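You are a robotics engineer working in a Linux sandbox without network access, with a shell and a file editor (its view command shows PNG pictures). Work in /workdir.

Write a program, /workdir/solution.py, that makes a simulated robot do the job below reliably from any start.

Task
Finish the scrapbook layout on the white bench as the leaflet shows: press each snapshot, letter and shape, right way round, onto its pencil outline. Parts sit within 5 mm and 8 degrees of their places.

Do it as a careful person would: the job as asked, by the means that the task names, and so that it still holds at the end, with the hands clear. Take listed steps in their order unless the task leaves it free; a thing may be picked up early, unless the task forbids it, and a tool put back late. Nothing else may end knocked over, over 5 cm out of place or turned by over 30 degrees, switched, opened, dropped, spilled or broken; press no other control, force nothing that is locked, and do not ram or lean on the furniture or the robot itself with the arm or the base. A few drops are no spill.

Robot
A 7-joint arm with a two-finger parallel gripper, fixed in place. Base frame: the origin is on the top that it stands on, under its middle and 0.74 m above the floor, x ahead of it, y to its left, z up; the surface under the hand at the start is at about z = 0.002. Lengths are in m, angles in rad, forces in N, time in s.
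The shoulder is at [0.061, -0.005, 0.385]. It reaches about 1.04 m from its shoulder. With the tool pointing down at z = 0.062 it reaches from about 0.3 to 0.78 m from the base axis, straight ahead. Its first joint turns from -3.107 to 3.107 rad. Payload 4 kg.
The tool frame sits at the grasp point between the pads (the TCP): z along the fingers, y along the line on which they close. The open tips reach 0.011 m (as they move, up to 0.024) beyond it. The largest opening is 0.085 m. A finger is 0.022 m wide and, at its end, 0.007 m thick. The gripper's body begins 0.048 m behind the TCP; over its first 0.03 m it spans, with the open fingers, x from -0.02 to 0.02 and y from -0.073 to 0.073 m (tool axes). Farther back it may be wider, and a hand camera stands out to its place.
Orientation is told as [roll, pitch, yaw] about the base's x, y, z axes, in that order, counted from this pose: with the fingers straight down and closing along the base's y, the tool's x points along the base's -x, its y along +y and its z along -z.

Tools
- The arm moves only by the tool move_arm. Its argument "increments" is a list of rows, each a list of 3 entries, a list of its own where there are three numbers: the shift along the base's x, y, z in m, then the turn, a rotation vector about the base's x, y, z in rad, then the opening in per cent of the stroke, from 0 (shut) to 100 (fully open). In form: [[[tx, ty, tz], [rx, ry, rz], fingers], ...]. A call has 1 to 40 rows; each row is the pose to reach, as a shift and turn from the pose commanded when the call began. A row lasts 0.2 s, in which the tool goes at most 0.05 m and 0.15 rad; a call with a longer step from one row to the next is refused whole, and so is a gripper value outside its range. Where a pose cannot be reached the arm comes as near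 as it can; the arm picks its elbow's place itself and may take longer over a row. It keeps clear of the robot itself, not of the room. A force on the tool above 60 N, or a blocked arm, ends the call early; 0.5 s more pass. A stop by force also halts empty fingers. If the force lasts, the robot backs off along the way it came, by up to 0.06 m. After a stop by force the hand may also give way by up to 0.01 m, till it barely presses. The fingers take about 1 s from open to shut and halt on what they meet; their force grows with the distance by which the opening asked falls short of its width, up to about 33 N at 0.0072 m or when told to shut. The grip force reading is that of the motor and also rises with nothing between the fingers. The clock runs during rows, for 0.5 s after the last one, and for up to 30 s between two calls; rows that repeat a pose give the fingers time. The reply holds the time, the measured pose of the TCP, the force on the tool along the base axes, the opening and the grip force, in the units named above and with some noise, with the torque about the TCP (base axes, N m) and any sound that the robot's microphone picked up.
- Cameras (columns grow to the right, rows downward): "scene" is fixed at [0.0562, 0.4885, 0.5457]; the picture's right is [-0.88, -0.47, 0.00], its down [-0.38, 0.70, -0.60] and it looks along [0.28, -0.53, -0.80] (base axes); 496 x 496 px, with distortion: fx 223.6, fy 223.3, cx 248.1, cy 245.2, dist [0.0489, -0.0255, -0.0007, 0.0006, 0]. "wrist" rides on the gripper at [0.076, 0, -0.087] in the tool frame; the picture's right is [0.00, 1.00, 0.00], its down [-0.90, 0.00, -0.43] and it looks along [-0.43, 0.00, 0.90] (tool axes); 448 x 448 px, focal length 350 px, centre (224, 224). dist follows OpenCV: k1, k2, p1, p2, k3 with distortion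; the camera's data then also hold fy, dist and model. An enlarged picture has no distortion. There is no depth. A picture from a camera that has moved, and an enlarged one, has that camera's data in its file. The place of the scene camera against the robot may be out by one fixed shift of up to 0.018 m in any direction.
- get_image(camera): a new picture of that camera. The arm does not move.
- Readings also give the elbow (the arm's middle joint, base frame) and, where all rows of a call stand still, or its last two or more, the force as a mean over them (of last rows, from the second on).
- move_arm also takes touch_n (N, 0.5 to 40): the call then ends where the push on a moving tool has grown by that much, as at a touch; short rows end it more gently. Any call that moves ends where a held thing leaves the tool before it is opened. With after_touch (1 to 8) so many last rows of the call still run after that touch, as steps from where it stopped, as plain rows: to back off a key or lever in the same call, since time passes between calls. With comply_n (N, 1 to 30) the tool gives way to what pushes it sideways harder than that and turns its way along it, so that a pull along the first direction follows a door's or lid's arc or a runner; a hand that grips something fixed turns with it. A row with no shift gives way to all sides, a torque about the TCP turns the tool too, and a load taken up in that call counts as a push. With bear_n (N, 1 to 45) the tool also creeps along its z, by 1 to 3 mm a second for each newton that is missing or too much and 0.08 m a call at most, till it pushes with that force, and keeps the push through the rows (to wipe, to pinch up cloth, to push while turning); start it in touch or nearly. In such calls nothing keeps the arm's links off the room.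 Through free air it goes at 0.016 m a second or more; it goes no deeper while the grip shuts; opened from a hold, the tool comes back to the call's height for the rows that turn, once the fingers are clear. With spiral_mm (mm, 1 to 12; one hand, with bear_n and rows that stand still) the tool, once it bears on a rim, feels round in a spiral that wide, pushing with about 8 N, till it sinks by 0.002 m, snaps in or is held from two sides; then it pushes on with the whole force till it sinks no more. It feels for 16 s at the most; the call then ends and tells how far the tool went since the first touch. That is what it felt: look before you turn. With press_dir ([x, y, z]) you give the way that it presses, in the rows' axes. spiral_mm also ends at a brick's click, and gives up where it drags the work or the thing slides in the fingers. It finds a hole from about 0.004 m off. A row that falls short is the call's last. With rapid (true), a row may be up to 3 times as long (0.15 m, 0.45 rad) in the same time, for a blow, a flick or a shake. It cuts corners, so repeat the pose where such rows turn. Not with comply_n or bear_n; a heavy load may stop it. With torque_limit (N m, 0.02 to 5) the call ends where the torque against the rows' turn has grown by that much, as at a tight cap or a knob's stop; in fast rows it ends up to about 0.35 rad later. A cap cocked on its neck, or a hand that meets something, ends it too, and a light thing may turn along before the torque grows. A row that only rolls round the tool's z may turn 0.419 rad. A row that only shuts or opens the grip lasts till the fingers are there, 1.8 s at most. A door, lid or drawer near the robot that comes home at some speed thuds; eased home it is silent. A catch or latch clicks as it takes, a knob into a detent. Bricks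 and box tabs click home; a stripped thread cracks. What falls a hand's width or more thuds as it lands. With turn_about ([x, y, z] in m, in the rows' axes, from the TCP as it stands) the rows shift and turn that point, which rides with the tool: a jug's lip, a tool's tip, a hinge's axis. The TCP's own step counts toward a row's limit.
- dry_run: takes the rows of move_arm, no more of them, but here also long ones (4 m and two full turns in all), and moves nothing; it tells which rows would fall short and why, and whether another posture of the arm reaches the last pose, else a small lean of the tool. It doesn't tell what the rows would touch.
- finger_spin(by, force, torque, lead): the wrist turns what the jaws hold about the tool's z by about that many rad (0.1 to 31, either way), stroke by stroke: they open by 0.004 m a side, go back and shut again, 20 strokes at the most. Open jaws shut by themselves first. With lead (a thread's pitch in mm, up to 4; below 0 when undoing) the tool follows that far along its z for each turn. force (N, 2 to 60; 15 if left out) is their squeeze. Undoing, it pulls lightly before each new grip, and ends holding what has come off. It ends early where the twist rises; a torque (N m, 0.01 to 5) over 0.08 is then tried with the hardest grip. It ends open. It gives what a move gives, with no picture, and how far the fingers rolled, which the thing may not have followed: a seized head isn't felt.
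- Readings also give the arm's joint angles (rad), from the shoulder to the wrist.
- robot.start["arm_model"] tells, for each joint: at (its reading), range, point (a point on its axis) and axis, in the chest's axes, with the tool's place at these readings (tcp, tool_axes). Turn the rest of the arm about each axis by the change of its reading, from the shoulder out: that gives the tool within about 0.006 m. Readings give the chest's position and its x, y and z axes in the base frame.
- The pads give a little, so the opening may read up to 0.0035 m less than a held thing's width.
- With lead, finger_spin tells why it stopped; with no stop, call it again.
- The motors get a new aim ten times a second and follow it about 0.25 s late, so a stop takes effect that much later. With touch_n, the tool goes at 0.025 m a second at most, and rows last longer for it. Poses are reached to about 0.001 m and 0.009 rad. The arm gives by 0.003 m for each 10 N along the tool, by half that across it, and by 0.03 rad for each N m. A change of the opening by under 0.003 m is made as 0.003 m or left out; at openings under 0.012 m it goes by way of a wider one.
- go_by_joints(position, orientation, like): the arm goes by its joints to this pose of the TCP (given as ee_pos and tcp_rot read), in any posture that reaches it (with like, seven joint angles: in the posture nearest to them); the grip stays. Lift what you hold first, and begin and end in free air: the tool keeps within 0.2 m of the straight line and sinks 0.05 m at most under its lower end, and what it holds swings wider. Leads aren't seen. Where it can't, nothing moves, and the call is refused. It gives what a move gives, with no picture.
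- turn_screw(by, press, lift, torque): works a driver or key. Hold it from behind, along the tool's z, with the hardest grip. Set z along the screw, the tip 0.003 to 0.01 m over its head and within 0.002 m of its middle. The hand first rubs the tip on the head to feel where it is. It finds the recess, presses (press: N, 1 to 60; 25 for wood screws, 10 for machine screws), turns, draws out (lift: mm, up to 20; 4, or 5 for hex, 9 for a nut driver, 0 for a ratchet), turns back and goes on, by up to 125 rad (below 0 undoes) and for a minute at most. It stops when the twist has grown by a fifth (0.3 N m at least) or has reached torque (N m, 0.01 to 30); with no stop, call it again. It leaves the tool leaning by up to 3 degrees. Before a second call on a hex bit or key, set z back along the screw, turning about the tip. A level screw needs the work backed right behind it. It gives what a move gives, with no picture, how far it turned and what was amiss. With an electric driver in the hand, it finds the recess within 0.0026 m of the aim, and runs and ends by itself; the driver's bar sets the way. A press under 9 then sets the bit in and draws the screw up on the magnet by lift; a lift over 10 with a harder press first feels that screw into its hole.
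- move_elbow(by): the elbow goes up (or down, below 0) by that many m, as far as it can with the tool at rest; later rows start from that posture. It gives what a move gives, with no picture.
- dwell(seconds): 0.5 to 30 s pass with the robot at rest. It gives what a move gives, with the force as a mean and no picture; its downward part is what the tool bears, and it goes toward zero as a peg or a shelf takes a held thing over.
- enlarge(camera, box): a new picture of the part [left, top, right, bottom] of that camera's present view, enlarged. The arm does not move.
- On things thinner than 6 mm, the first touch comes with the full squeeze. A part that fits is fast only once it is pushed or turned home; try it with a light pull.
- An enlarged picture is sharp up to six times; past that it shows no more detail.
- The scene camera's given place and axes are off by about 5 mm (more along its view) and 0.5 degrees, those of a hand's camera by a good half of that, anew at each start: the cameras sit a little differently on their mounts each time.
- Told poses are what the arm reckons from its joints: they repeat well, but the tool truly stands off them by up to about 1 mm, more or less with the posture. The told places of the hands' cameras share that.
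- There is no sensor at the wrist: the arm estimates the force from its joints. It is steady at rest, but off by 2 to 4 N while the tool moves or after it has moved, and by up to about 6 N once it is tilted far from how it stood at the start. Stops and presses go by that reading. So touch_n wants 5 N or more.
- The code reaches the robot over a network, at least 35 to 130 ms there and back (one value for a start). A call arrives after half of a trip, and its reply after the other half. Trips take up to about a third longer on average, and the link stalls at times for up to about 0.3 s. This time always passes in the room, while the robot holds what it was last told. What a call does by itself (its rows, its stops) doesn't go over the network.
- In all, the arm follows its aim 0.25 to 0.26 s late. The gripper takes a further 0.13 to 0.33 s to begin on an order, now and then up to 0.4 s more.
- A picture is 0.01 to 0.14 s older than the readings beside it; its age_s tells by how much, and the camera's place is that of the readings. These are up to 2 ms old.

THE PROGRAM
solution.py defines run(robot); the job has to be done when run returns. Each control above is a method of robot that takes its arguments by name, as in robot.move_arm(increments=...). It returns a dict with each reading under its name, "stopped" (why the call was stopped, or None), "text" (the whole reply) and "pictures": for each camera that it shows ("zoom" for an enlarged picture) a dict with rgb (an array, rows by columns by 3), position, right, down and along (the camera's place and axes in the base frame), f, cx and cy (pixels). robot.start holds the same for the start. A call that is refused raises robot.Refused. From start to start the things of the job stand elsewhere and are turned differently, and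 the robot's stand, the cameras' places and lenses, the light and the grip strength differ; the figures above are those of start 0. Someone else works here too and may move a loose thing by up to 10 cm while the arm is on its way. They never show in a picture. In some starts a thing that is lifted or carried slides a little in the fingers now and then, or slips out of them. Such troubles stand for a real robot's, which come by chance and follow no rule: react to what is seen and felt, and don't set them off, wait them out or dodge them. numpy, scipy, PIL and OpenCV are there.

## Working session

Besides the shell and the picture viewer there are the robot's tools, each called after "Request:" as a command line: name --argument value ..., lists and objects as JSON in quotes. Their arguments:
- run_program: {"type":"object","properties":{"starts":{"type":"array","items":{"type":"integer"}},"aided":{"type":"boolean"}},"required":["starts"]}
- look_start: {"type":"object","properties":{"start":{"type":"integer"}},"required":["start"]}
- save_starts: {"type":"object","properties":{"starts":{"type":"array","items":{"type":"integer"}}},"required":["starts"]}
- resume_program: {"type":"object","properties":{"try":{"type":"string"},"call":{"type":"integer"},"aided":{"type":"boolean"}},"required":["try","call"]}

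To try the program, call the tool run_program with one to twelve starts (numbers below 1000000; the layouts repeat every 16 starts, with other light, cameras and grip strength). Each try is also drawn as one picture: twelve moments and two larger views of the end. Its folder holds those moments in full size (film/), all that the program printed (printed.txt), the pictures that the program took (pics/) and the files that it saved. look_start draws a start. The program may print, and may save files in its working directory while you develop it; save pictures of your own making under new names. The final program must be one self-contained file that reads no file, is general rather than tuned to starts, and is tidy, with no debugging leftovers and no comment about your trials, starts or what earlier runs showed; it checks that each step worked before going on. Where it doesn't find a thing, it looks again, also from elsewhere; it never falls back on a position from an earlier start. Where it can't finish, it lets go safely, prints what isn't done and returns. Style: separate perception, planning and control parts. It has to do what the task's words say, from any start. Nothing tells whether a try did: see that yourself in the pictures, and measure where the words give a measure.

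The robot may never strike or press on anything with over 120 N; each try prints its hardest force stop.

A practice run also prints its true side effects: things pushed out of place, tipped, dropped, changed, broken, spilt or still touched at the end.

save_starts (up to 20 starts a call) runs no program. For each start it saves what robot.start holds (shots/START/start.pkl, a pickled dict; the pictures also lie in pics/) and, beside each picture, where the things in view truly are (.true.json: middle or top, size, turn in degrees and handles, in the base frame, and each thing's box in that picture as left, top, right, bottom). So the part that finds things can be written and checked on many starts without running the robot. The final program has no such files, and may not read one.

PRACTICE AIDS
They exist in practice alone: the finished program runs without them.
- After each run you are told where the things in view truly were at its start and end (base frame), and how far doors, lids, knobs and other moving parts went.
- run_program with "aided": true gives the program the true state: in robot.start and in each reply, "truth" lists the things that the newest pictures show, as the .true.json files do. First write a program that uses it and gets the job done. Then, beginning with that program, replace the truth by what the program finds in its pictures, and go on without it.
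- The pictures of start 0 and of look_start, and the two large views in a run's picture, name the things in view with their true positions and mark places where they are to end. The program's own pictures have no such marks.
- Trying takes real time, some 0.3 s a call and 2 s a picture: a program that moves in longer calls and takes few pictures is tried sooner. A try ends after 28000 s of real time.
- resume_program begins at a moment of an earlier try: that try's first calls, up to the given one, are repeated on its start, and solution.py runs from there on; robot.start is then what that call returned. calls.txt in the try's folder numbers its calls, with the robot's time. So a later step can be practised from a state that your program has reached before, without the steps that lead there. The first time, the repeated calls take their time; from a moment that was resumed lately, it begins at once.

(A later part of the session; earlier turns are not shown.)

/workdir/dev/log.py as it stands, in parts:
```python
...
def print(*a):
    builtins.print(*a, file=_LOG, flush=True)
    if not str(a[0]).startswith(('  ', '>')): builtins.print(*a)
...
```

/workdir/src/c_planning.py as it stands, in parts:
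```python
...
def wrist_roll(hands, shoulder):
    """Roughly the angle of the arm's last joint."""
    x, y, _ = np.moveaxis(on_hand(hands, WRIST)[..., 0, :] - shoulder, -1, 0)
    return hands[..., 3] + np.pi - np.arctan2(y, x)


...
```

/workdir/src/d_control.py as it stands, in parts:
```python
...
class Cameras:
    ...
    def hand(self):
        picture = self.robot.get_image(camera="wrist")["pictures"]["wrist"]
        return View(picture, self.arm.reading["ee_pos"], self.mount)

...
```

View /workdir/start0/pics/000_scene.png

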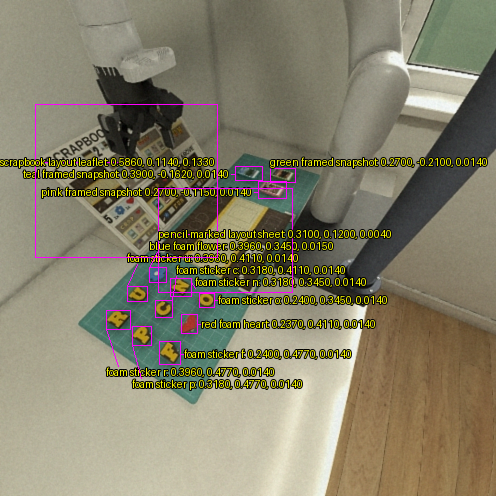

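```bash
cd /workdir && sed -n '1,45p;138,164p;288,322p' runs/008_start0/log.txt | cut -c1-260
```

```text
> find_sheet
  #2 t4.2 n13 [0.3317, 0.1054, 0.2303] [-0.003, 0.298, -1.201] F [1.0, 0.8, 1.6] w 0.0853 0.0 q [-0.18, 0.33, -0.3, 2.22, -0.3, 0.71, 2.07] el [0.19, -0.03, 0.78]  
  #4 t9.6 n13 [0.3877, 0.1435, 0.1769] [-0.002, 0.302, -2.608] F [1.1, -1.1, 1.1] w 0.0853 0.1 q [0.31, 0.41, -0.07, 2.41, -0.83, 0.03, 0.99] el [0.22, 0.05, 0.77]  
  #5 t12.6 n12 [0.298, 0.1258, 0.1326] [0.0, 0.3, 2.482] F [1.2, 0.5, -0.4] w 0.0853 0.0 q [0.8, 0.56, -0.04, 2.51, -1.72, -0.32, 0.24] el [0.22, 0.16, 0.74]  
  #7 t16.3 n14 [0.3077, 0.1178, 0.0937] [0.0, 0.103, 1.084] F [3.0, 0.4, 1.2] w 0.0853 0.1 q [0.4, 0.68, -0.13, 2.34, -2.54, -0.25, -0.02] el [0.31, 0.1, 0.71]  
  #9 t18.0 n4 [0.3482, 0.0742, 0.0527] [0.004, 0.002, 1.084] F [2.0, 1.2, 1.2] w 0.0092 1.8 q [0.26, 0.8, 0.01, 2.35, -2.38, 0.02, 0.07] el [0.36, 0.07, 0.68]  
  #10 t19.2 n3 [0.3477, 0.0738, 0.0525] [0.004, 0.002, 1.084] F [2.4, 1.3, 1.4] w 0.0 27.0 q [0.26, 0.8, 0.02, 2.35, -2.38, 0.02, 0.07] el [0.35, 0.07, 0.68]  ['mean force: [2.45, 1.36, 1.42]']
  #11 t21.9 n14T [0.3476, 0.0737, 0.0283] [0.004, 0.002, 1.084] F [1.3, 0.1, 1.9] w 0.0 23.0 q [0.33, 0.89, 0.1, 2.35, -2.38, 0.12, 0.06] el [0.37, 0.1, 0.65] stopped in row 10: the force on the tool changed by as much as was asked; the commanded pose now lies
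  #12 t23.4 n4 [0.3477, 0.0737, 0.0523] [-0.009, 0.0, 1.084] F [2.0, 1.5, 0.6] w 0.0 26.8 q [0.3, 0.81, 0.06, 2.37, -2.36, 0.05, 0.05] el [0.35, 0.08, 0.68]  
    calibrate [0.3077 0.1182 0.0042 4.7135] -> [0.3102 0.12   0.0042 4.706 ] [ 1.3197  1.172  -4.4344  2.7844  4.0599  8.1608] 0.914041404140414
> survey 
  #13 t27.5 n15 [0.3131, 0.3994, 0.235] [0.004, 0.299, 2.484] F [1.5, 1.2, -1.2] w 0.0853 0.1 q [0.79, 0.73, -0.66, 1.61, -2.39, -1.2, 0.75] el [0.26, 0.19, 0.7]  
    sight letter P [0.3185 0.4764 0.018  4.7086] like 0.99 share 1.00 dguess [ 0.  -1.7  3.9  0.1] err [ 0.5 -0.6  0.  -0.2] tilt 0
    sight letter O [0.2403 0.3454 0.0182 4.7096] like 0.99 share 1.00 dguess [1.7 0.1 4.  0.2] err [ 0.3  0.4  0.2 -0.2] tilt 0
    sight letter R [0.3962 0.476  0.0187 4.7099] like 0.99 share 1.00 dguess [-1.  -0.8  4.5  0.2] err [ 0.2 -1.   0.7 -0.1] tilt 0
    sight letter C [0.3183 0.4107 0.0189 4.7075] like 0.99 share 1.00 dguess [ 0.5 -1.   4.8  0.1] err [ 0.3 -0.3  0.9 -0.3] tilt 0
    sight letter N [0.3179 0.345  0.018  4.7095] like 0.99 share 1.00 dguess [0.9 0.2 3.9 0.2] err [-0.1 -0.   0.  -0.2] tilt 0
    sight letter U [0.3957 0.4103 0.0195 4.7086] like 0.99 share 1.00 dguess [-1.5  0.3  5.4  0.1] err [-0.3 -0.7  1.5 -0.2] tilt 0
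    sight letter F [0.2407 0.4769 0.0174 4.705 ] like 0.98 share 1.00 dguess [ 1.9 -1.   3.2 -0.1] err [ 0.7 -0.1 -0.6 -0.4] tilt 0
    sight flower [0.3956 0.3447 0.0191 4.7081] like 0.89 share 0.98 dguess [-1.4 -0.3  4.9  0.1] err [-0.4 -0.3  0.1 -0.2] tilt 0
    sight heart [0.2378 0.4111 0.0185 4.7069] like 0.96 share 1.00 dguess [0.  0.5 4.3 0.1] err [ 0.8  0.1  0.5 -0.3] tilt 0
  #24 t40.1 n18 [0.3099, -0.1619, 0.2352] [-0.002, 0.3, 2.285] F [1.5, 0.8, -0.4] w 0.0853 0.0 q [-0.87, 0.15, -0.46, 2.48, -2.49, -0.31, 2.11] el [0.1, -0.05, 0.8]  
    sight green snapshot [ 0.2705 -0.2109  0.0177  4.7075] like 0.90 share 1.00 dguess [-0.4 -0.9  3.5  0.1] err [ 0.5 -0.9  0.7 -0.3] tilt 0
    sight pink snapshot [ 0.2709 -0.1162  0.0171  4.7082] like 0.87 share 1.00 dguess [-0.  -1.1  2.9  0.1] err [ 0.9 -1.2  0.1 -0.2] tilt 0
    sight teal snapshot [ 0.3902 -0.1637  0.0186  4.7082] like 0.85 share 1.00 dguess [-0.8 -1.2  4.4  0.1] err [ 0.2 -1.7  1.6 -0.2] tilt 0
> lay green snapshot
> approach green snapshot 
  #29 t46.1 n10 [0.2711, -0.2107, 0.0879] [0.0, -0.001, 3.138] F [2.6, 1.8, 1.3] w 0.068 0.1 q [-1.08, 0.74, -0.4, 2.34, -1.92, -0.29, 2.71] el [0.19, -0.25, 0.7]  
    sight green snapshot [ 0.2704 -0.2105  0.0176  4.7081] like 0.88 share 0.99 dguess [-0.1  0.4 -0.1  0. ] err [ 0.4 -0.5  0.6 -0.2] tilt 0
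> grasp green snapshot grip 0 twist -7.85 lean 0.0
  #32 t48.5 n4 [0.2709, -0.2102, 0.0479] [-0.004, -0.004, 3.137] F [1.5, 1.4, 2.9] w 0.068 0.1 q [-0.94, 0.84, -0.21, 2.34, -1.42, -0.16, 2.21] el [0.24, -0.26, 0.67]  
  #33 t50.3 n6T [0.2713, -0.2107, 0.0333] [-0.003, -0.004, 3.138] F [3.4, -0.3, 1.5] w 0.068 0.0 q [-1.01, 0.9, -0.29, 2.34, -1.27, -0.24, 2.08] el [0.23, -0.28, 0.65]  
  #34 t52.2 n3 [0.2707, -0.21, 0.0327] [0.002, 0.002, 3.138] F [1.5, 1.9, 1.3] w 0.0559 18.5 q [-1.03, 0.91, -0.32, 2.34, -1.24, -0.27, 2.05] el [0.23, -0.29, 0.64]  ['mean force: [1.76, 1.56, 1.12]']
> carry green snapshot grip 0 twist -7.85 lean 0.0 
  #35 t53.6 n4 [0.2701, -0.2106, 0.0534] [-0.004, -0.002, 3.136] F [2.5, 0.6, -1.0] w 0.0559 18.6 q [-0.92, 0.82, -0.18, 2.35, -1.49, -0.13, 2.28] el [0.24, -0.25, 0.67]  
  #36 t56.6 n12 [0.3091, 0.0326, 0.0535] [0.0, 0.0, 3.137] F [2.2, 0.6, 0.9] w 0.0559 18.6 q [-0.39, 1.0, -0.71, 2.48, -1.26, -0.61, 1.14] el [0.38, -0.14, 0.62]  
    sight green snapshot [0.3083 0.0324 0.0378 4.7053] like 0.85 share 1.00 dguess [-1.3  0.5 -0.4 -0. ] err [ 0.3  0.4 -0.2 -0.4] tilt 0
  #38 t58.4 n3 [0.3104, 0.0317, 0.0344] [0.0, 0.0, 3.137] F [2.3, 1.3, 1.2] w 0.0559 18.5 q [-0.38, 1.07, -0.69, 2.47, -1.18, -0.65, 1.09] el [0.4, -0.14, 0.59]  
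  #39 t60.1 n5T [0.311, 0.0318, 0.0262] [0.0, 0.0, 3.137] F [3.1, 1.3, 2.0] w 0.0559 18.4 q [-0.38, 1.1, -0.68, 2.47, -1.14, -0.67, 1.06] el [0.41, -0.14, 0.58] stopped in row 5: the force on the tool changed by as much as was asked; the commanded pose now lie
  #40 t61.8 n3 [0.3109, 0.0319, 0.0262] [0.0, 0.0, 3.137] F [2.9, 1.5, 1.6] w 0.068 0.0 q [-0.38, 1.1, -0.68, 2.47, -1.14, -0.67, 1.06] el [0.41, -0.14, 0.58]  ['mean force: [2.94, 1.42, 1.57]']
  #41 t63.0 n3 [0.3108, 0.0318, 0.041] [0.0, 0.001, 3.137] F [0.8, 1.1, -0.6] w 0.0683 0.0 q [-0.37, 1.04, -0.69, 2.48, -1.2, -0.62, 1.1] el [0.39, -0.14, 0.6]  
  #42 t64.5 n4 [0.3112, 0.0313, 0.0812] [0.0, 0.001, 3.137] F [3.4, -0.3, 0.4] w 0.0683 0.1 q [-0.38, 0.86, -0.69, 2.48, -1.44, -0.51, 1.29] el [0.35, -0.12, 0.66]  
    sight green snapshot [0.3105 0.0314 0.0108 4.7056] like 0.91 share 1.00 dguess [ 0.8 -0.5  0.6 -0. ] err [ 0.5 -0.6  0.8 -0.4] tilt 0
> press green snapshot
  #44 t66.5 n2 [0.3104, 0.0313, 0.0592] [-0.002, -0.006, 3.135] F [1.5, 0.5, 1.2] w 0.0 24.6 q [-0.36, 0.95, -0.67, 2.48, -1.3, -0.55, 1.18] el [0.38, -0.13, 0.63]  
> grasp letter P grip 90 twist -9.42 lean 0.0
  #125 t182.2 n3 [0.3172, 0.482, 0.0502] [0.0, -0.003, 1.568] F [2.0, 0.4, 0.8] w 0.0524 0.1 q [0.79, 1.09, -0.52, 1.48, -2.45, -0.76, -0.02] el [0.33, 0.26, 0.58]  
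  #126 t183.8 n5T [0.3184, 0.4818, 0.0356] [0.0, -0.003, 1.568] F [1.8, 0.5, 0.2] w 0.0524 0.1 q [0.79, 1.12, -0.51, 1.47, -2.44, -0.74, -0.03] el [0.33, 0.26, 0.57]  
  #127 t185.6 n3 [0.3183, 0.4819, 0.036] [0.0, -0.003, 1.568] F [0.6, 1.0, 0.8] w 0.0367 4.1 q [0.79, 1.11, -0.51, 1.47, -2.44, -0.74, -0.03] el [0.33, 0.26, 0.57]  ['mean force: [1.05, 0.64, 0.59]']
> carry letter P grip 90 twist -9.42 lean 0.0 
  #128 t187.1 n4 [0.318, 0.4816, 0.0554] [0.0, -0.003, 1.566] F [2.2, 0.7, -0.2] w 0.0367 3.9 q [0.78, 1.08, -0.53, 1.48, -2.45, -0.78, -0.02] el [0.33, 0.26, 0.59]  
  #129 t191.1 n17 [0.4169, 0.1134, 0.056] [0.003, 0.005, 1.559] F [1.6, 0.2, 0.3] w 0.0367 4.0 q [0.04, 0.87, -0.39, 2.09, -2.19, -0.37, 0.35] el [0.38, 0.0, 0.66]  
    sight letter P [0.4159 0.1091 0.037  4.697 ] like 0.80 share 0.48 dguess [-0.9  1.2 -2.1 -0.5] err [-0.1  1.1 -1.   0.1] tilt 1
  #131 t192.7 n3 [0.4168, 0.1128, 0.037] [-0.002, 0.003, 1.567] F [1.5, 1.6, 0.2] w 0.0367 3.6 q [0.08, 0.91, -0.31, 2.1, -2.13, -0.3, 0.3] el [0.39, 0.02, 0.65]  
  #132 t194.5 n5T [0.4171, 0.1131, 0.0281] [-0.002, 0.003, 1.567] F [1.0, -0.7, 1.1] w 0.0367 3.5 q [0.1, 0.92, -0.29, 2.09, -2.11, -0.27, 0.28] el [0.39, 0.03, 0.64] stopped in row 5: the force on the tool changed by as much as was asked; the commanded pose n
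  #133 t195.7 n3 [0.4171, 0.1131, 0.0282] [-0.002, 0.003, 1.567] F [1.1, -0.6, 1.2] w 0.0524 0.1 q [0.1, 0.92, -0.28, 2.09, -2.11, -0.27, 0.28] el [0.39, 0.03, 0.64]  ['mean force: [1.04, -0.65, 1.16]']
  #134 t196.9 n3 [0.4166, 0.1128, 0.0436] [-0.004, 0.003, 1.567] F [2.2, 0.3, -1.0] w 0.0524 0.1 q [0.06, 0.89, -0.34, 2.1, -2.14, -0.32, 0.31] el [0.39, 0.02, 0.65]  
  #135 t198.2 n3 [0.4169, 0.1125, 0.0831] [0.005, -0.002, 1.567] F [0.2, 0.4, -0.3] w 0.0524 0.1 q [-0.04, 0.82, -0.49, 2.09, -2.24, -0.45, 0.41] el [0.37, -0.02, 0.67]  
    sight letter P [0.4169 0.1075 0.011  4.7009] like 0.98 share 1.00 dguess [ 0.  -0.4 -0.1 -0.3] err [-0.1 -0.5  0.  -0.7] tilt 0
> press letter P
  #137 t199.6 n2 [0.416, 0.1076, 0.0607] [0.002, 0.002, 1.566] F [0.1, 1.6, 1.5] w 0.0032 1.3 q [0.0, 0.86, -0.41, 2.1, -2.17, -0.38, 0.35] el [0.38, -0.01, 0.66]  
  #138 t200.8 n3 [0.4169, 0.1083, 0.0434] [0.004, 0.0, 1.566] F [2.2, 0.6, 0.4] w 0.0 24.9 q [0.03, 0.9, -0.36, 2.1, -2.13, -0.33, 0.31] el [0.39, 0.0, 0.65]  
  #139 t202.1 n3 [0.417, 0.1082, 0.0436] [0.002, 0.0, 1.566] F [2.2, 0.6, 0.5] w 0.0 25.4 q [0.03, 0.9, -0.36, 2.1, -2.13, -0.33, 0.31] el [0.39, 0.0, 0.65]  ['mean force: [2.22, 0.58, 0.47]']
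  #140 t203.3 n3 [0.417, 0.1082, 0.0435] [0.002, 0.0, 1.566] F [2.2, 0.6, 0.5] w 0.0 24.9 q [0.03, 0.9, -0.36, 2.1, -2.13, -0.33, 0.31] el [0.39, 0.0, 0.65]  ['mean force: [2.25, 0.59, 0.49]']
  #141 t205.1 n5T [0.4168, 0.1081, 0.0351] [0.004, 0.0, 1.566] F [2.8, 0.8, 0.1] w 0.0 23.0 q [0.05, 0.92, -0.33, 2.1, -2.11, -0.3, 0.29] el [0.39, 0.01, 0.64] stopped in row 5: the force on the tool changed by as much as was asked; the commanded pose now lies
  #142 t206.1 n2 [0.4167, 0.108, 0.035] [-0.005, -0.003, 1.565] F [2.7, 1.1, 3.9] w 0.0 22.9 q [0.06, 0.91, -0.31, 2.11, -2.09, -0.28, 0.27] el [0.39, 0.02, 0.65]  
  #143 t207.6 n4 [0.4167, 0.108, 0.035] [-0.005, -0.003, 1.565] F [2.7, 1.2, 3.9] w 0.0 22.6 q [0.06, 0.91, -0.31, 2.11, -2.09, -0.28, 0.27] el [0.39, 0.02, 0.65]  ['mean force: [2.74, 1.17, 3.89]']
  #144 t208.6 n2 [0.4168, 0.108, 0.0349] [-0.005, -0.003, 1.565] F [1.9, 0.9, 8.8] w 0.0 22.9 q [0.07, 0.91, -0.31, 2.11, -2.09, -0.28, 0.27] el [0.39, 0.02, 0.65]  
  #145 t210.0 n4 [0.4168, 0.108, 0.0349] [-0.005, -0.003, 1.565] F [2.0, 0.8, 8.8] w 0.0 22.9 q [0.07, 0.91, -0.31, 2.11, -2.09, -0.28, 0.27] el [0.39, 0.02, 0.65]  ['mean force: [1.98, 0.85, 8.79]']
  #146 t211.3 n3 [0.4167, 0.1075, 0.0474] [0.002, 0.002, 1.566] F [1.4, 0.3, -0.2] w 0.0 24.9 q [0.02, 0.89, -0.37, 2.1, -2.13, -0.34, 0.31] el [0.39, 0.0, 0.65]  
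  #147 t212.8 n4 [0.4171, 0.1077, 0.0875] [0.0, -0.003, 1.566] F [1.8, 2.6, 0.7] w 0.0524 0.0 q [-0.07, 0.81, -0.51, 2.1, -2.22, -0.46, 0.41] el [0.36, -0.03, 0.68]  
    sight letter P [0.417  0.1076 0.0112 4.6988] like 0.98 share 1.00 dguess [ 0.1  0.1  0.2 -0.1] err [-0.  -0.4  0.2 -0.8] tilt 0
> lay letter N
> approach letter N 
  #246 t353.5 n8 [0.3176, 0.3023, 0.0786] [-0.005, 0.695, -1.572] F [-0.4, 0.7, 3.7] w 0.0521 0.0 q [-0.47, 1.97, -1.55, 2.36, -1.08, -1.17, 2.84] el [0.4, -0.18, 0.23]  
    sight letter N [0.3182 0.3448 0.0181 4.7117] like 0.98 share 0.95 dguess [ 0.4 -0.2  0.1  0.1] err [ 0.2 -0.2  0.1 -0. ] tilt 0
> grasp letter N grip 90 twist -6.28 lean 0.7
  #249 t355.6 n4 [0.3185, 0.3377, 0.0514] [0.005, 0.7, -1.565] F [1.0, 0.2, 1.7] w 0.0521 0.0 q [-0.37, 1.89, -1.38, 2.3, -0.92, -1.0, 2.69] el [0.43, -0.15, 0.26]  
  #250 t357.2 n5T [0.3187, 0.3379, 0.037] [0.005, 0.7, -1.565] F [1.9, 1.4, 3.2] w 0.0521 0.1 q [-0.35, 1.8, -1.25, 2.28, -0.83, -0.86, 2.58] el [0.44, -0.15, 0.29]  
  #251 t359.0 n3 [0.3189, 0.338, 0.0375] [0.004, 0.7, -1.565] F [1.0, 2.0, 2.0] w 0.0365 8.4 q [-0.35, 1.8, -1.25, 2.28, -0.83, -0.86, 2.58] el [0.44, -0.15, 0.3]  ['mean force: [1.39, 2.14, 2.91]']
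> carry letter N grip 90 twist -6.28 lean 0.7 
  #252 t359.7 n4 [0.3189, 0.3379, 0.0424] [-0.003, 0.696, -1.571] F [1.0, 1.8, 1.2] w 0.0365 0.6 q [-0.34, 1.78, -1.25, 2.28, -0.85, -0.86, 2.57] el [0.45, -0.15, 0.3] stopped in row 1: the held thing left the tool; the commanded pose is now the measured one 
  #253 t361.0 n3 [0.3189, 0.3375, 0.0574] [-0.004, 0.698, -1.571] F [1.6, 0.8, 2.0] w 0.0359 0.0 q [-0.34, 1.74, -1.27, 2.3, -0.88, -0.85, 2.55] el [0.45, -0.15, 0.32]  
> survey 
  #254 t362.9 n6 [0.3184, 0.3397, 0.2311] [0.0, 0.302, -1.597] F [2.5, 0.9, 1.4] w 0.0853 0.0 q [-0.06, 1.19, -1.68, 2.05, -1.82, -1.22, 2.66] el [0.45, -0.04, 0.55]  
    sight letter N [0.3147 0.3459 0.0178 4.7801] like 0.99 share 1.00 dguess [-0.9 -0.2  3.7  3.9] err [ 0.7  0.9 -0.2 -0.1] tilt 0
While laying the letter N: stopped in row 1: the held thing left the tool; the commanded pose is now the measured one
> let_go
  #257 t365.1 n3 [0.3187, 0.3396, 0.231] [0.0, 0.302, -1.597] F [2.5, 0.9, 1.4] w 0.0853 0.1 q [-0.07, 1.19, -1.68, 2.05, -1.82, -1.22, 2.66] el [0.45, -0.04, 0.55]  ['mean force: [2.52, 0.84, 1.42]']
> lay letter N
> approach letter N 
  #258 t369.0 n15 [0.3156, 0.3622, 0.1512] [-0.002, 0.462, 3.046] F [1.4, 0.5, -1.0] w 0.0524 0.2 q [0.55, 1.12, -1.2, 2.01, -1.59, -1.46, 0.56] el [0.39, 0.19, 0.57]  
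  #259 t372.5 n14 [0.3121, 0.3819, 0.0824] [0.004, 0.599, 1.64] F [3.0, -0.1, -1.4] w 0.0524 0.0 q [0.76, 1.39, -0.99, 1.19, -2.08, -1.72, -0.14] el [0.37, 0.28, 0.47]  
    sight letter N [0.3144 0.3458 0.0185 4.7819] like 0.97 share 0.96 dguess [-0.3 -0.1  0.6  0.1] err [ 0.4  0.8  0.5 -0. ] tilt 0
> grasp letter N grip 90 twist -9.42 lean 0.6
  #262 t374.5 n4 [0.314, 0.3505, 0.0526] [0.004, 0.599, 1.642] F [3.3, 1.5, -1.5] w 0.0524 0.1 q [0.7, 1.4, -0.97, 1.3, -2.06, -1.64, -0.18] el [0.38, 0.26, 0.46]  
  #263 t376.1 n5T [0.3142, 0.3513, 0.0383] [0.004, 0.599, 1.642] F [2.5, 1.0, -2.4] w 0.0524 0.1 q [0.7, 1.44, -0.97, 1.29, -2.03, -1.63, -0.19] el [0.38, 0.26, 0.45]  
  #264 t377.4 n3 [0.3143, 0.3514, 0.0382] [0.004, 0.599, 1.642] F [2.7, 1.1, -2.2] w 0.0365 3.4 q [0.7, 1.44, -0.97, 1.29, -2.03, -1.63, -0.19] el [0.38, 0.26, 0.45]  ['mean force: [2.6, 1.05, -2.27]']
> carry letter N grip 90 twist -9.42 lean 0.6 
  #265 t378.8 n4 [0.3137, 0.3511, 0.0579] [-0.002, 0.604, 1.639] F [1.5, 0.3, -2.6] w 0.0365 3.1 q [0.7, 1.4, -0.98, 1.3, -2.05, -1.65, -0.19] el [0.38, 0.26, 0.46]  
  #266 t382.7 n16 [0.2024, 0.0174, 0.0583] [-0.002, 0.597, 1.564] F [2.6, 1.2, -0.6] w 0.0365 3.5 q [0.3, 1.33, -0.86, 2.49, -1.73, -1.22, -0.99] el [0.45, 0.11, 0.49]  
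    sight letter N [0.2003 0.0115 0.0391 4.7043] like 0.79 share 0.62 dguess [-2.5 -0.9 -0.1 -0.1] err [-1.7  0.5  0.1 -0.5] tilt 0
  #268 t384.2 n3 [0.203, 0.0169, 0.0392] [0.0, 0.598, 1.564] F [2.7, 0.7, -0.5] w 0.0365 2.8 q [0.31, 1.38, -0.81, 2.47, -1.66, -1.21, -1.01] el [0.45, 0.12, 0.47]  
  #269 t386.1 n5T [0.2033, 0.0173, 0.0292] [-0.002, 0.602, 1.564] F [2.5, 0.0, 0.3] w 0.0365 3.2 q [0.31, 1.41, -0.79, 2.46, -1.64, -1.22, -1.02] el [0.46, 0.12, 0.46] stopped in row 5: the force on the tool changed by as much as was asked; the commanded pose 
  #270 t387.4 n3 [0.2033, 0.0172, 0.0292] [-0.002, 0.6, 1.564] F [2.5, -0.4, -0.5] w 0.0524 0.0 q [0.31, 1.41, -0.79, 2.46, -1.64, -1.22, -1.02] el [0.46, 0.12, 0.46]  ['mean force: [2.47, -0.34, -0.4]']
  #271 t388.7 n3 [0.2028, 0.0171, 0.0444] [-0.003, 0.6, 1.564] F [1.0, -0.4, -2.4] w 0.0524 0.0 q [0.31, 1.36, -0.82, 2.48, -1.68, -1.21, -1.01] el [0.45, 0.12, 0.48]  
  #272 t390.1 n4 [0.2034, 0.0487, 0.075] [-0.004, 0.6, 1.566] F [1.4, -1.3, -1.4] w 0.0524 0.0 q [0.35, 1.27, -0.92, 2.42, -1.86, -1.23, -0.91] el [0.44, 0.13, 0.52]  
```

```bash
cd /workdir && sed -n '430,520p' runs/008_start0/log.txt | cut -c1-280; cat shots/0/pics/000_scene.true.json | head -c 2500
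```

```text
    sight letter R [0.4188 0.2273 0.0077 7.8385] like 0.39 share 0.17 dguess [  0.9   2.7  -3.7 178.8] err [  1.8  38.3  -3.3 179.1] tilt 0
    sight letter N [0.4148 0.2231 0.0195 4.4697] like 0.32 share 0.16 dguess [ -3.1  -1.5   8.2 -14.2] err [211.8 213.1   8.5 -13.9] tilt 0
    sight letter U [0.4182 0.2253 0.0091 4.8318] like 0.55 share 0.22 dguess [ 0.3  0.7 -2.2  6.6] err [213.2 173.3  -1.9   6.8] tilt 0
    sight letter F [0.413  0.2118 0.046  4.3261] like 0.37 share 0.15 dguess [ -4.9 -12.8  34.6 -22.4] err [210.  120.8  35.  -22.1] tilt 0
    sight letter N [0.2038 0.0108 0.0132 4.7076] like 0.95 share 0.80 dguess [ 0.1 -0.9  1.6  0. ] err [ 0.8  0.8  2.2 -0.3] tilt 0
    sight letter U [0.2058 0.0517 0.0123 4.7008] like 0.95 share 0.93 dguess [ 1.9  0.1  0.7 -0.4] err [ 0.8 -0.3  1.3 -0.7] tilt 0
    sight letter P [0.2041 0.0493 0.0071 7.8179] like 0.56 share 0.47 dguess [ -1.7  -2.5  -5.2 178.6] err [-212.9  -58.7   -3.9  177.9] tilt 0
    sight letter O [0.2065 0.0518 0.0129 4.7095] like 0.68 share 0.30 dguess [0.8 0.  0.6 0.5] err [-210.5  -95.2    1.9   -0.2] tilt 0
    sight letter R [0.2022 0.0498 0.0017 7.8373] like 0.65 share 0.47 dguess [ -3.6  -2.  -10.5 179.7] err [-214.8 -139.2   -9.3  179. ] tilt 0
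    sight letter C [0.205  0.05   0.0087 4.7165] like 0.60 share 0.27 dguess [-0.8 -1.8 -3.6  0.9] err [-213.  -176.    -2.3    0.2] tilt 0
    sight letter N [0.2055 0.0516 0.0115 4.6992] like 0.58 share 0.39 dguess [-0.3 -0.1 -0.8 -0.1] err [ 2.5 41.6  0.5 -0.8] tilt 0
    sight letter F [0.2046 0.0486 0.0086 7.8193] like 0.48 share 0.40 dguess [ -1.2  -3.2  -3.6 178.7] err [  1.6 -42.4  -2.4 178. ] tilt 0
    sight letter F [0.2042 0.091  0.0115 4.6982] like 0.95 share 0.99 dguess [ 0.1 -0.6 -0.1 -0.5] err [ 1.2 -0.   0.5 -0.8] tilt 0
> lay flower
> approach flower 
  #350 t504.2 n10 [0.3961, 0.345, 0.0914] [-0.002, -0.004, 3.138] F [1.0, 1.2, 1.1] w 0.0521 0.1 q [0.15, 1.33, -1.28, 1.71, -1.78, -1.26, 1.35] el [0.46, 0.05, 0.49]  
    sight flower [0.3966 0.3449 0.0176 4.7068] like 0.87 share 0.93 dguess [ 1.   0.3 -1.5 -0.1] err [ 0.6 -0.1 -1.4 -0.3] tilt 0
> grasp flower grip 0 twist -7.85 lean 0.0
  #353 t506.0 n4 [0.3964, 0.3454, 0.0496] [-0.002, -0.002, 3.136] F [1.1, 0.7, 0.3] w 0.0521 0.1 q [0.16, 1.39, -1.22, 1.71, -1.72, -1.2, 1.32] el [0.47, 0.06, 0.47]  
  #354 t507.6 n5T [0.3968, 0.3453, 0.0354] [-0.002, -0.002, 3.136] F [-0.3, -0.5, 0.9] w 0.0521 0.1 q [0.17, 1.42, -1.21, 1.7, -1.68, -1.2, 1.32] el [0.47, 0.06, 0.45]  
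  #355 t509.9 n3 [0.3968, 0.345, 0.0357] [0.004, 0.0, 3.136] F [0.0, 0.4, 2.0] w 0.0367 3.4 q [0.17, 1.42, -1.21, 1.7, -1.68, -1.2, 1.31] el [0.47, 0.06, 0.45] stopped in row 3: the held thing left the tool; the commanded pose is now the measured one ['mean force: [-0.09, 0.31, 2
> carry flower grip 0 twist -7.85 lean 0.0 
  #356 t511.2 n4 [0.3963, 0.3452, 0.056] [0.002, 0.0, 3.136] F [2.1, 1.8, 0.3] w 0.0359 0.1 q [0.17, 1.38, -1.23, 1.71, -1.72, -1.22, 1.32] el [0.47, 0.06, 0.47] stopped in row 4: the held thing left the tool; the commanded pose is now the measured one 
> survey 
  #357 t513.1 n6 [0.3984, 0.3447, 0.2313] [0.0, 0.296, 3.086] F [-0.9, 2.1, 0.8] w 0.0853 0.1 q [0.21, 1.0, -1.36, 1.82, -1.82, -1.39, 1.13] el [0.41, 0.06, 0.62]  
    sight flower [0.3968 0.3458 0.0183 4.7008] like 0.89 share 1.00 dguess [ 0.5  0.6  4.2 -0.3] err [ 0.8 -0.2 -0.7 -0.7] tilt 0
While laying the flower: stopped in row 4: the held thing left the tool; the commanded pose is now the measured one
> let_go
  #360 t514.8 n3 [0.3984, 0.3447, 0.2308] [0.0, 0.296, 3.086] F [-1.0, 2.1, 0.8] w 0.0853 0.1 q [0.22, 1.0, -1.36, 1.82, -1.82, -1.39, 1.13] el [0.41, 0.06, 0.62]  ['mean force: [-0.92, 2.1, 0.85]']
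> lay flower
> approach flower 
  #361 t518.3 n12 [0.3969, 0.3457, 0.0908] [0.0, 0.002, -2.108] F [-0.2, -0.3, 1.0] w 0.0524 0.2 q [0.14, 1.38, -1.35, 1.71, -1.73, -1.32, 2.37] el [0.47, 0.05, 0.47]  
    sight flower [0.3966 0.346  0.0178 4.6994] like 0.86 share 0.91 dguess [-0.2  0.2 -0.6 -0.1] err [ 0.6  0.  -1.2 -0.7] tilt 0
> grasp flower grip 60 twist -6.81 lean 0.0
  #364 t520.2 n4 [0.3965, 0.346, 0.0506] [0.002, 0.004, -2.11] F [1.6, 1.0, 1.7] w 0.0524 0.1 q [0.15, 1.44, -1.3, 1.71, -1.66, -1.28, 2.34] el [0.47, 0.05, 0.44]  
  #365 t521.8 n5T [0.3969, 0.3461, 0.0355] [0.002, 0.002, -2.11] F [0.2, 0.9, 1.7] w 0.0524 0.1 q [0.16, 1.47, -1.27, 1.7, -1.64, -1.26, 2.34] el [0.47, 0.06, 0.44]  
  #366 t523.7 n3 [0.3969, 0.3461, 0.0357] [0.0, 0.004, -2.11] F [0.3, 0.9, 2.0] w 0.0359 2.8 q [0.15, 1.47, -1.27, 1.7, -1.64, -1.26, 2.34] el [0.47, 0.06, 0.44]  ['mean force: [0.3, 0.84, 1.96]']
> carry flower grip 60 twist -6.81 lean 0.0 
  #367 t525.1 n4 [0.3964, 0.3461, 0.0563] [0.002, 0.004, -2.11] F [3.0, 0.4, 0.3] w 0.0359 2.4 q [0.15, 1.43, -1.29, 1.71, -1.68, -1.28, 2.35] el [0.47, 0.05, 0.45]  
  #368 t528.0 n11 [0.2044, 0.2104, 0.0565] [-0.003, -0.003, -2.101] F [2.8, 1.8, 0.4] w 0.0359 2.5 q [0.18, 1.42, -1.27, 2.46, -1.44, -1.26, 1.54] el [0.47, 0.07, 0.45]  
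    sight flower [0.2014 0.2049 0.0319 4.697 ] like 0.71 share 0.30 dguess [-2.7 -5.3 -6.2 -0.5] err [-2.6 -5.1 -8.1  0.1] tilt 1
  #370 t529.4 n3 [0.2041, 0.2105, 0.0367] [-0.003, -0.003, -2.101] F [1.2, 0.2, -0.8] w 0.0359 2.4 q [0.19, 1.46, -1.21, 2.46, -1.36, -1.25, 1.52] el [0.47, 0.07, 0.44]  
  #371 t531.3 n5T [0.2042, 0.2103, 0.0274] [-0.002, -0.003, -2.101] F [0.4, 1.8, 0.7] w 0.0365 2.2 q [0.19, 1.49, -1.19, 2.45, -1.32, -1.26, 1.52] el [0.47, 0.07, 0.43] stopped in row 5: the force on the tool changed by as much as was asked; the commanded pose now lies on the ro 
  #372 t532.6 n3 [0.2042, 0.2103, 0.0273] [-0.002, -0.003, -2.101] F [0.4, 1.8, 0.1] w 0.0521 0.0 q [0.19, 1.49, -1.19, 2.45, -1.32, -1.26, 1.52] el [0.47, 0.07, 0.43]  ['mean force: [0.38, 1.84, 0.13]']
  #373 t533.8 n3 [0.2038, 0.2097, 0.0422] [-0.003, -0.003, -2.101] F [1.6, 0.2, 0.6] w 0.0521 0.0 q [0.19, 1.44, -1.22, 2.46, -1.38, -1.25, 1.52] el [0.47, 0.07, 0.45]  
  #374 t535.3 n4 [0.2042, 0.2103, 0.0825] [0.004, -0.002, -2.103] F [1.3, 0.9, 1.6] w 0.0521 0.1 q [0.18, 1.34, -1.33, 2.47, -1.53, -1.24, 1.56] el [0.46, 0.06, 0.49]  
    sight flower [0.204  0.2097 0.0116 4.6972] like 0.94 share 0.84 dguess [-0.1 -0.5  1.4 -0.5] err [ 0.   0.7 -0.4  0.1] tilt 0
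> press flower
  #376 t537.0 n2 [0.2033, 0.2099, 0.0603] [0.004, 0.002, -2.096] F [1.5, 0.6, 0.3] w 0.0 26.1 q [0.19, 1.4, -1.27, 2.47, -1.44, -1.25, 1.53] el [0.47, 0.07, 0.46]  
  #377 t538.3 n3 [0.2038, 0.2098, 0.0441] [0.004, 0.002, -2.096] F [1.4, 1.8, 0.1] w 0.0 26.6 q [0.2, 1.43, -1.22, 2.47, -1.38, -1.25, 1.51] el [0.47, 0.07, 0.45]  
  #378 t539.5 n3 [0.204, 0.2098, 0.0443] [0.004, 0.002, -2.096] F [1.4, 1.9, 0.1] w 0.0 25.9 q [0.2, 1.43, -1.22, 2.47, -1.38, -1.25, 1.51] el [0.47, 0.07, 0.45]  ['mean force: [1.41, 1.84, 0.11]']
  #379 t540.8 n3 [0.2039, 0.2098, 0.0442] [0.004, 0.002, -2.096] F [1.4, 1.8, 0.1] w 0.0 26.5 q [0.2, 1.43, -1.22, 2.47, -1.38, -1.25, 1.51] el [0.47, 0.07, 0.45]  ['mean force: [1.37, 1.85, 0.09]']
  #380 t542.4 n5T [0.2044, 0.2099, 0.0354] [0.002, 0.002, -2.105] F [0.3, 1.8, 0.7] w 0.0 23.3 q [0.2, 1.46, -1.2, 2.46, -1.35, -1.26, 1.5] el [0.47, 0.07, 0.44] stopped in row 5: the force on the tool changed by as much as was asked; the commanded pose now lies on the ro 
  #381 t543.5 n2 [0.2044, 0.2099, 0.0354] [0.002, 0.002, -2.105] F [0.3, 1.7, 2.7] w 0.0 23.4 q [0.2, 1.46, -1.2, 2.46, -1.35, -1.26, 1.5] el [0.47, 0.07, 0.44]  
  #382 t544.9 n4 [0.2044, 0.2099, 0.0354] [0.002, 0.002, -2.105] F [0.2, 1.7, 2.7] w 0.0 23.1 q [0.2, 1.46, -1.2, 2.46, -1.35, -1.26, 1.5] el [0.47, 0.07, 0.44]  ['mean force: [0.26, 1.68, 2.68]']
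  #383 t546.0 n2 [0.2044, 0.21, 0.0352] [0.002, 0.002, -2.103] F [0.0, 1.2, 8.3] w 0.0 23.2 q [0.2, 1.46, -1.2, 2.46, -1.35, -1.26, 1.5] el [0.47, 0.07, 0.44]  
  #384 t547.4 n4 [0.2044, 0.21, 0.0352] [0.002, 0.002, -2.103] F [0.0, 1.3, 8.1] w 0.0 23.3 q [0.2, 1.46, -1.2, 2.46, -1.35, -1.26, 1.5] el [0.47, 0.07, 0.44]  ['mean force: [0.04, 1.24, 8.18]']
  #385 t548.6 n3 [0.2044, 0.2099, 0.0471] [-0.005, 0.0, -2.103] F [0.8, 1.5, 0.0] w 0.0 26.6 q [0.19, 1.42, -1.23, 2.46, -1.39, -1.24, 1.52] el [0.47, 0.07, 0.45]  
  #386 t550.1 n4 [0.2042, 0.2095, 0.0879] [-0.005, 0.0, -2.103] F [-1.6, 1.6, 0.6] w 0.0521 0.0 q [0.16, 1.32, -1.34, 2.47, -1.55, -1.23, 1.57] el [0.46, 0.06, 0.5]  
    sight flower [0.2045 0.2098 0.0117 4.6974] like 0.95 share 0.86 dguess [0.5 0.1 0.1 0. ] err [ 0.5 -0.2 -0.3  0.1] tilt 0
> lay heart
> approach heart 
  #388 t553.6 n11 [0.2445, 0.411, 0.09] [-0.005, -0.001, 3.138] F [0.2, 0.7, 0.4] w 0.0559 0.0 q [0.46, 1.33, -1.31, 1.83, -1.74, -1.25, 0.91] el [0.43, 0.17, 0.49]  
    sight heart [0.2377 0.4112 0.0187 4.7072] like 0.95 share 0.95 dguess [-0.2  0.1  0.2  0. ] err [ 0.7  0.2  0.7 -0.3] tilt 0
> grasp heart grip 0 twist -7.85 lean 0.0
  #391 t555.3 n3 [0.2444, 0.4117, 0.0502] [-0.007, -0.002, 3.14] F [1.2, 0.7, 0.2] w 0.0559 0.1 q [0.47, 1.4, -1.25, 1.83, -1.66, -1.21, 0.88] el [0.43, 0.18, 0.46]  
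  #392 t557.0 n5T [0.2447, 0.4107, 0.0356] [0.002, 0.002, 3.139] F [0.6, 0.8, 0.4] w 0.0559 0.0 q [0.48, 1.42, -1.22, 1.82, -1.64, -1.2, 0.88] el [0.43, 0.18, 0.45]  
  #393 t559.2 n3 [0.2447, 0.4108, 0.0365] [0.0, 0.003, 3.139] F [1.6, 1.0, 0.8] w 0.0408 2.5 q [0.48, 1.42, -1.22, 1.82, -1.64, -1.2, 0.88] el [0.43, 0.18, 0.45] stopped in row 3: the held thing left the tool; the commanded pose is now the measured one ['mean force: [1.54, 1.3, 0
> carry heart grip 0 twist -7.85 lean 0.0 
  #394 t560.5 n3 [0.2447, 0.4109, 0.0551] [0.0, 0.003, 3.139] F [0.7, 0.1, 0.5] w 0.0408 2.7 q [0.48, 1.38, -1.24, 1.83, -1.68, -1.21, 0.89] el [0.43, 0.18, 0.47]  
  #395 t564.9 n19 [0.4209, 0.0192, 0.0553] [0.002, 0.002, 3.138] F [1.7, 0.5, 0.2] w 0.0408 2.0 q [-0.67, 1.29, -1.16, 2.13, -1.61, -1.08, 1.74] el [0.37, -0.26, 0.51]  
    sight heart [0.4108 0.019  0.0336 4.7134] like 0.79 share 0.64 dguess [-3.1 -0.9 -4.6  0.4] err [-2.2 -0.  -3.4  0.1] tilt 0
  #397 t566.5 n3 [0.4206, 0.0207, 0.0363] [0.002, 0.002, 3.139] F [0.4, 0.1, 1.1] w 0.0408 2.9 q [-0.65, 1.32, -1.12, 2.12, -1.55, -1.06, 1.72] el [0.38, -0.25, 0.49]  
  #398 t568.3 n5T [0.421, 0.0198, 0.0277] [0.002, 0.002, 3.139] F [1.8, 0.7, 0.3] w 0.0408 2.4 q [-0.65, 1.34, -1.11, 2.12, -1.53, -1.06, 1.71] el [0.38, -0.25, 0.48] stopped in row 5: the force on the tool changed by as much as was asked; the commanded pose now lies on the ro 
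  #399 t569.6 n3 [0.421, 0.0199, 0.0277] [0.002, 0.002, 3.139] F [1.7, 0.8, 0.3] w 0.0564 0.1 q [-0.65, 1.34, -1.11, 2.12, -1.53, -1.06, 1.71] el [0.38, -0.25, 0.48]  ['mean force: [1.77, 0.77, 0.34]']
  #400 t570.8 n3 [0.421, 0.0203, 0.0432] [-0.004, 0.0, 3.133] F [-0.2, 0.8, -0.1] w 0.0564 0.0 q [-0.66, 1.31, -1.13, 2.12, -1.58, -1.06, 1.73] el [0.37, -0.26, 0.5]  
  #401 t572.1 n3 [0.4206, 0.0196, 0.0827] [-0.002, 0.002, 3.135] F [1.0, -0.8, 0.1] w 0.0564 0.0 q [-0.68, 1.23, -1.21, 2.13, -1.69, -1.09, 1.78] el [0.36, -0.26, 0.53]  
    sight heart [0.4136 0.0194 0.0126 4.7067] like 0.97 share 1.00 dguess [-0.3 -0.5  2.4  0. ] err [ 1.6 -0.6  1.6 -0.3] tilt 0
> press heart
  #403 t574.1 n2 [0.4134, 0.0197, 0.0614] [-0.002, 0.0, 3.135] F [0.2, 0.7, 0.1] w 0.0 24.7 q [-0.67, 1.26, -1.16, 2.15, -1.62, -1.06, 1.73] el [0.37, -0.25, 0.52]  
  #404 t575.4 n3 [0.4134, 0.0196, 0.0446] [-0.002, 0.0, 3.135] F [1.5, 2.0, 1.0] w 0.0 24.7 q [-0.66, 1.3, -1.13, 2.15, -1.57, -1.06, 1.71] el [0.37, -0.26, 0.5]  
  #405 t576.6 n3 [0.4136, 0.0194, 0.0448] [-0.002, 0.0, 3.133] F [1.6, 2.1, 1.0] w 0.0 24.2 q [-0.66, 1.3, -1.13, 2.15, -1.57, -1.06, 1.71] el [0.37, -0.26, 0.5]  ['mean force: [1.58, 2.04, 1.04]']
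  #406 t577.9 n3 [0.4135, 0.0194, 0.0448] [-0.002, 0.0, 3.133] F [1.6, 2.1, 1.1] w 0.0 24.1 q [-0.66, 1.3, -1.13, 2.15, -1.57, -1.06, 1.71] el [0.37, -0.26, 0.5]  ['mean force: [1.59, 2.04, 1.05]']
  #407 t579.8 n5T [0.4136, 0.0196, 0.0348] [-0.002, 0.0, 3.135] F [0.6, -1.5, 1.0] w 0.0 24.1 q [-0.65, 1.32, -1.11, 2.14, -1.54, -1.05, 1.7] el [0.38, -0.26, 0.5] stopped in row 5: the force on the tool changed by as much as was asked; the commanded pose now lies on the ro 
  #408 t580.8 n2 [0.4138, 0.0196, 0.0347] [-0.002, 0.0, 3.133] F [0.5, -1.6, 3.0] w 0.0 22.8 q [-0.65, 1.32, -1.11, 2.14, -1.54, -1.05, 1.7] el [0.38, -0.25, 0.49]  
  #409 t582.3 n4 [0.4138, 0.0196, 0.0347] [-0.002, 0.0, 3.133] F [0.5, -1.6, 3.0] w 0.0 22.4 q [-0.65, 1.32, -1.11, 2.14, -1.54, -1.05, 1.7] el [0.38, -0.25, 0.49]  ['mean force: [0.49, -1.61, 2.93]']
  #410 t583.4 n2 [0.4138, 0.0196, 0.0346] [-0.002, 0.0, 3.135] F [-0.5, -1.9, 7.8] w 0.0 23.4 q [-0.65, 1.32, -1.11, 2.14, -1.54, -1.05, 1.7] el [0.38, -0.25, 0.49]  
  #411 t584.8 n4 [0.4138, 0.0196, 0.0346] [-0.002, 0.0, 3.133] F [-0.5, -1.8, 7.9] w 0.0 22.7 q [-0.65, 1.32, -1.11, 2.14, -1.54, -1.05, 1.7] el [0.38, -0.25, 0.49]  ['mean force: [-0.46, -1.83, 7.88]']
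  #412 t585.9 n2 [0.4138, 0.0196, 0.0346] [-0.002, 0.0, 3.133] F [-0.9, -2.0, 10.4] w 0.0 22.5 q [-0.65, 1.32, -1.11, 2.14, -1.54, -1.05, 1.7] el [0.38, -0.25, 0.49]  
  #413 t587.3 n4 [0.4138, 0.0198, 0.0346] [0.006, 0.0, 3.133] F [-0.8, -0.7, 10.6] w 0.0 22.7 q [-0.65, 1.32, -1.11, 2.14, -1.54, -1.05, 1.69] el [0.38, -0.25, 0.5]  ['mean force: [-1.0, -0.79, 10.71]']
  #414 t588.8 n3 [0.4135, 0.0193, 0.045] [0.006, -0.002, 3.135] F [1.5, 1.0, 0.3] w 0.0 24.6 q [-0.65, 1.29, -1.12, 2.15, -1.57, -1.05, 1.7] el [0.38, -0.25, 0.51]  
{"time_s": 0.0, "things": [{"name": "foam sticker c", "centre": [0.318, 0.411, 0.014], "size": [0.033, 0.04, 0.007], "yaw": -90.0, "tilt": 0, "foot_top_z": [0.011, 0.018], "box": [155, 300, 172, 317]}, {"name": "foam sticker r", "centre": [0.396, 0.477, 0.014], "size": [0.033, 0.04, 0.007], "yaw": -90.0, "tilt": 0, "foot_top_z": [0.011, 0.018], "box": [106, 310, 130, 329]}, {"name": "foam sticker o", "centre": [0.24, 0.345, 0.014], "size": [0.033, 0.04, 0.007], "yaw": -90.0, "tilt": 0, "foot_top_z": [0.011, 0.018], "box": [199, 293, 214, 307]}, {"name": "foam sticker p", "centre": [0.318, 0.477, 0.014], "size": [0.031, 0.04, 0.007], "yaw": -90.0, "tilt": 0, "foot_top_z": [0.011, 0.018], "box": [132, 326, 151, 345]}, {"name": "foam sticker f", "centre": [0.24, 0.477, 0.014], "size": [0.029, 0.04, 0.007], "yaw": -90.0, "tilt": 0, "foot_top_z": [0.011, 0.018], "box": [159, 341, 180, 364]}, {"name": "foam sticker u", "centre": [0.396, 0.411, 0.014], "size": [0.033, 0.04, 0.007], "yaw": -90.0, "tilt": 0, "foot_top_z": [0.011, 0.018], "box": [127, 286, 147, 301]}, {"name": "foam sticker n", "centre": [0.318, 0.345, 0.014], "size": [0.033, 0.04, 0.007], "yaw": -90.0, "tilt": 0, "foot_top_z": [0.011, 0.018], "box": [170, 278, 191, 296]}, {"name": "teal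 framed snapshot", "centre": [0.39, -0.162, 0.014], "size": [0.056, 0.082, 0.006], "yaw": -90.0, "tilt": 0, "foot_top_z": [0.011, 0.017], "box": [235, 166, 262, 180]}, {"name": "pink framed snapshot", "centre": [0.27, -0.115, 0.014], "size": [0.056, 0.082, 0.006], "yaw": -90.0, "tilt": 0, "foot_top_z": [0.011, 0.017], "box": [258, 181, 286, 198]}, {"name": "green framed snapshot", "centre": [0.27, -0.21, 0.014], "size": [0.056, 0.082, 0.006], "yaw": -90.0, "tilt": 0, "foot_top_z": [0.011, 0.017], "box": [270, 168, 295, 182]}, {"name": "red foam heart", "centre": [0.237, 0.411, 0.014], "size": [0.044, 0.031, 0.006], "yaw": -90.0, "tilt": 0, "foot_top_z": [0.011, 0.018], "box": [181, 314, 197, 333]}, {"name": "blue foam flower", "centre": [0.396, 0.345, 0.015], "size": [0.04, 0.044, 0.008], "yaw": -90.0, "tilt": 0, "foot_top_z": [0.011, 0.019], "box": [149, 267, 166, 282]}, {"name": "scrapbook layout leaflet", "centre": [0.586, 0.114, 0.133], "size": [0.42, 0.193, 0.265], "yaw": -89.0, "tilt": 0, "foot_top_z": [0.0, 0.265], "box": [35, 104, 217, 257]}, {"name": "pencil marked layout sheet", "centre": [0.31, 0.12, 0.004], "size": [0.305, 0.305, 0.001], "yaw": -90.0, "tilt": 0, "foot_top_z": [0.003, 0.004], "box": [158, 
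```

```bash
cd /workdir && cat > dev/kin.py <<'E'

class Linkage:
    """The arm's joints, from the model that the robot gives of itself."""

    def __init__(self, start):
        model, chest = start["arm_model"], np.array(start["chest position"])
        self.at, self.limits = np.array(model["at"]), np.array(model["range"]).T
        self.points, self.axes = chest + model["point"], np.array(model["axis"])
        self.tcp, self.tool_axes = chest + model["tcp"], np.transpose(model["tool_axes"])
        self.shoulder = self.points[1]

    def tool(self, joints):
        """The TCP's place and the tool's rotation for rows of joint angles."""
        joints = np.atleast_2d(joints)
        place, rotation = self.tcp, Rotation.from_matrix(self.tool_axes)
        for index in reversed(range(len(self.at))):
            turn = Rotation.from_rotvec((joints[:, index:index + 1] - self.at[index]) * self.axes[index])
            place, rotation = turn.apply(place - self.points[index]) + self.points[index], turn * rotation
        return place, rotation

    def posture(self, hand):
        """Joint angles for a hand pose, with the elbow high and the forearm little twisted."""
        wanted = Rotation.from_euler("ZY", [hand[3], hand[4] + np.pi])

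        def residuals(joints):
            place, rotation = self.tool(joints)
            return np.concatenate([5 * (place[0] - hand[:3]), (rotation * wanted.inv()).as_rotvec()[0],
                                   0.02 * joints[[2]], 0.01 * joints[[4]]])

        roll = wrist_roll(hand, self.shoulder)
        guess = np.array([hand[3] + np.pi - roll, 0.7, 0, 2.0, 0, 0.45, roll])
        lower, upper = self.limits[0] + 0.02, self.limits[1] - 0.02
        return least_squares(residuals, np.clip(guess, lower + 0.01, upper - 0.01), bounds=(lower, upper), xtol=1e-4).x
E
cat src/a_shapes.py src/b_perception.py src/c_planning.py src/d_control.py dev/kin.py > /tmp/lib.py
python3 - <<'E'
import pickle,time,numpy as np
exec(open('/tmp/lib.py').read())
np.set_printoptions(precision=3,suppress=True,linewidth=200)
s=pickle.load(open('shots/0/start.pkl','rb'))
L=Linkage(s)
# check FK with the log
import re
errs=[]
for line in open('runs/008_start0/log.txt'):
    m=re.match(r'\s+#\d+ t\S+ n\S+ (\[.*?\]) (\[.*?\]) F .* q (\[.*?\]) el',line)
    if m:
        p,r,q=[np.array(eval(x)) for x in m.groups()]
        pl,ro=L.tool(q)
        errs.append([np.linalg.norm(pl[0]-p),(ro*Rotation.from_euler("ZYX",[r[2],r[1]+np.pi,0]).inv()).magnitude()[0]])
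print(np.mean(errs,0),np.max(errs,0))
for h in [[0.4087,0.2094,0.285,0,0],[0.27,-0.21,0.08,-np.pi,0],[0.2024,0.0174,0.0583,-4.71,0.6],[0.2024,0.0174,0.0583,-1.57,0.6],[0.204,0.21,0.03,-2.1,0],[0.417,0.108,0.03,-1.57,0],[0.417,0.108,0.03,-4.71,0],[0.3176,0.3023,0.0786,-1.57,0.7],[0.3176,0.3823,0.0786,-4.71,0.7],[0.33,0.1,0.23,-1.2,0.3]]:
    t=time.time();q=L.posture(np.array(h));pl,ro=L.tool(q)
    print(h,q,round(wrist_roll(np.array(h),L.shoulder),2),(pl[0]-h[:3])*1e3,round(time.time()-t,3))
E
```

```text
[0.003 0.008] [0.007 0.017]
[0.4087, 0.2094, 0.285, 0, 0] [0.537 0.367 0.    1.825 0.    0.95  2.604] 2.59 [0. 0. 0.] 0.019
[0.27, -0.21, 0.08, -3.141592653589793, 0] [-0.79   0.713  0.     2.359  0.     0.07   0.79 ] 0.78 [ 0. -0.  0.] 0.034
[0.2024, 0.0174, 0.0583, -4.71, 0.6] [ 1.176  1.046  0.322  2.511  0.514  0.13  -3.034] -2.52 [ 0.465  0.688 -0.236] 0.024
[0.2024, 0.0174, 0.0583, -1.57, 0.6] [-1.609  1.625 -1.119  2.511  1.492  0.89   0.84 ] 2.39 [ 3.364 -3.706 -1.684] 0.071
[0.204, 0.21, 0.03, -2.1, 0] [ 0.964  0.906  0.     2.481 -0.    -0.245  0.078] 0.06 [-0. -0. -0.] 0.028
[0.417, 0.108, 0.03, -1.57, 0] [0.29  0.888 0.    2.105 0.    0.149 1.281] 1.26 [0. 0. 0.] 0.015
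[0.417, 0.108, 0.03, -4.71, 0] [ 0.29   0.887  0.     2.105  0.     0.149 -1.858] -1.88 [ 0.  0. -0.] 0.014
[0.3176, 0.3023, 0.0786, -1.57, 0.7] [ 0.271  0.982 -0.136  2.389  0.913 -0.71   0.391] 1.17 [-0.016  0.006 -0.008] 0.065
[0.3176, 0.3823, 0.0786, -4.71, 0.7] [ 1.172  1.24   0.047  1.043  0.229  1.51  -2.802] -2.73 [-0.001  0.    -0.   ] 0.019
[0.33, 0.1, 0.23, -1.2, 0.3] [ 0.012  0.308 -0.04   2.238 -0.412  0.736  2.217] 1.88 [ 0.001 -0.001  0.003] 0.023
```

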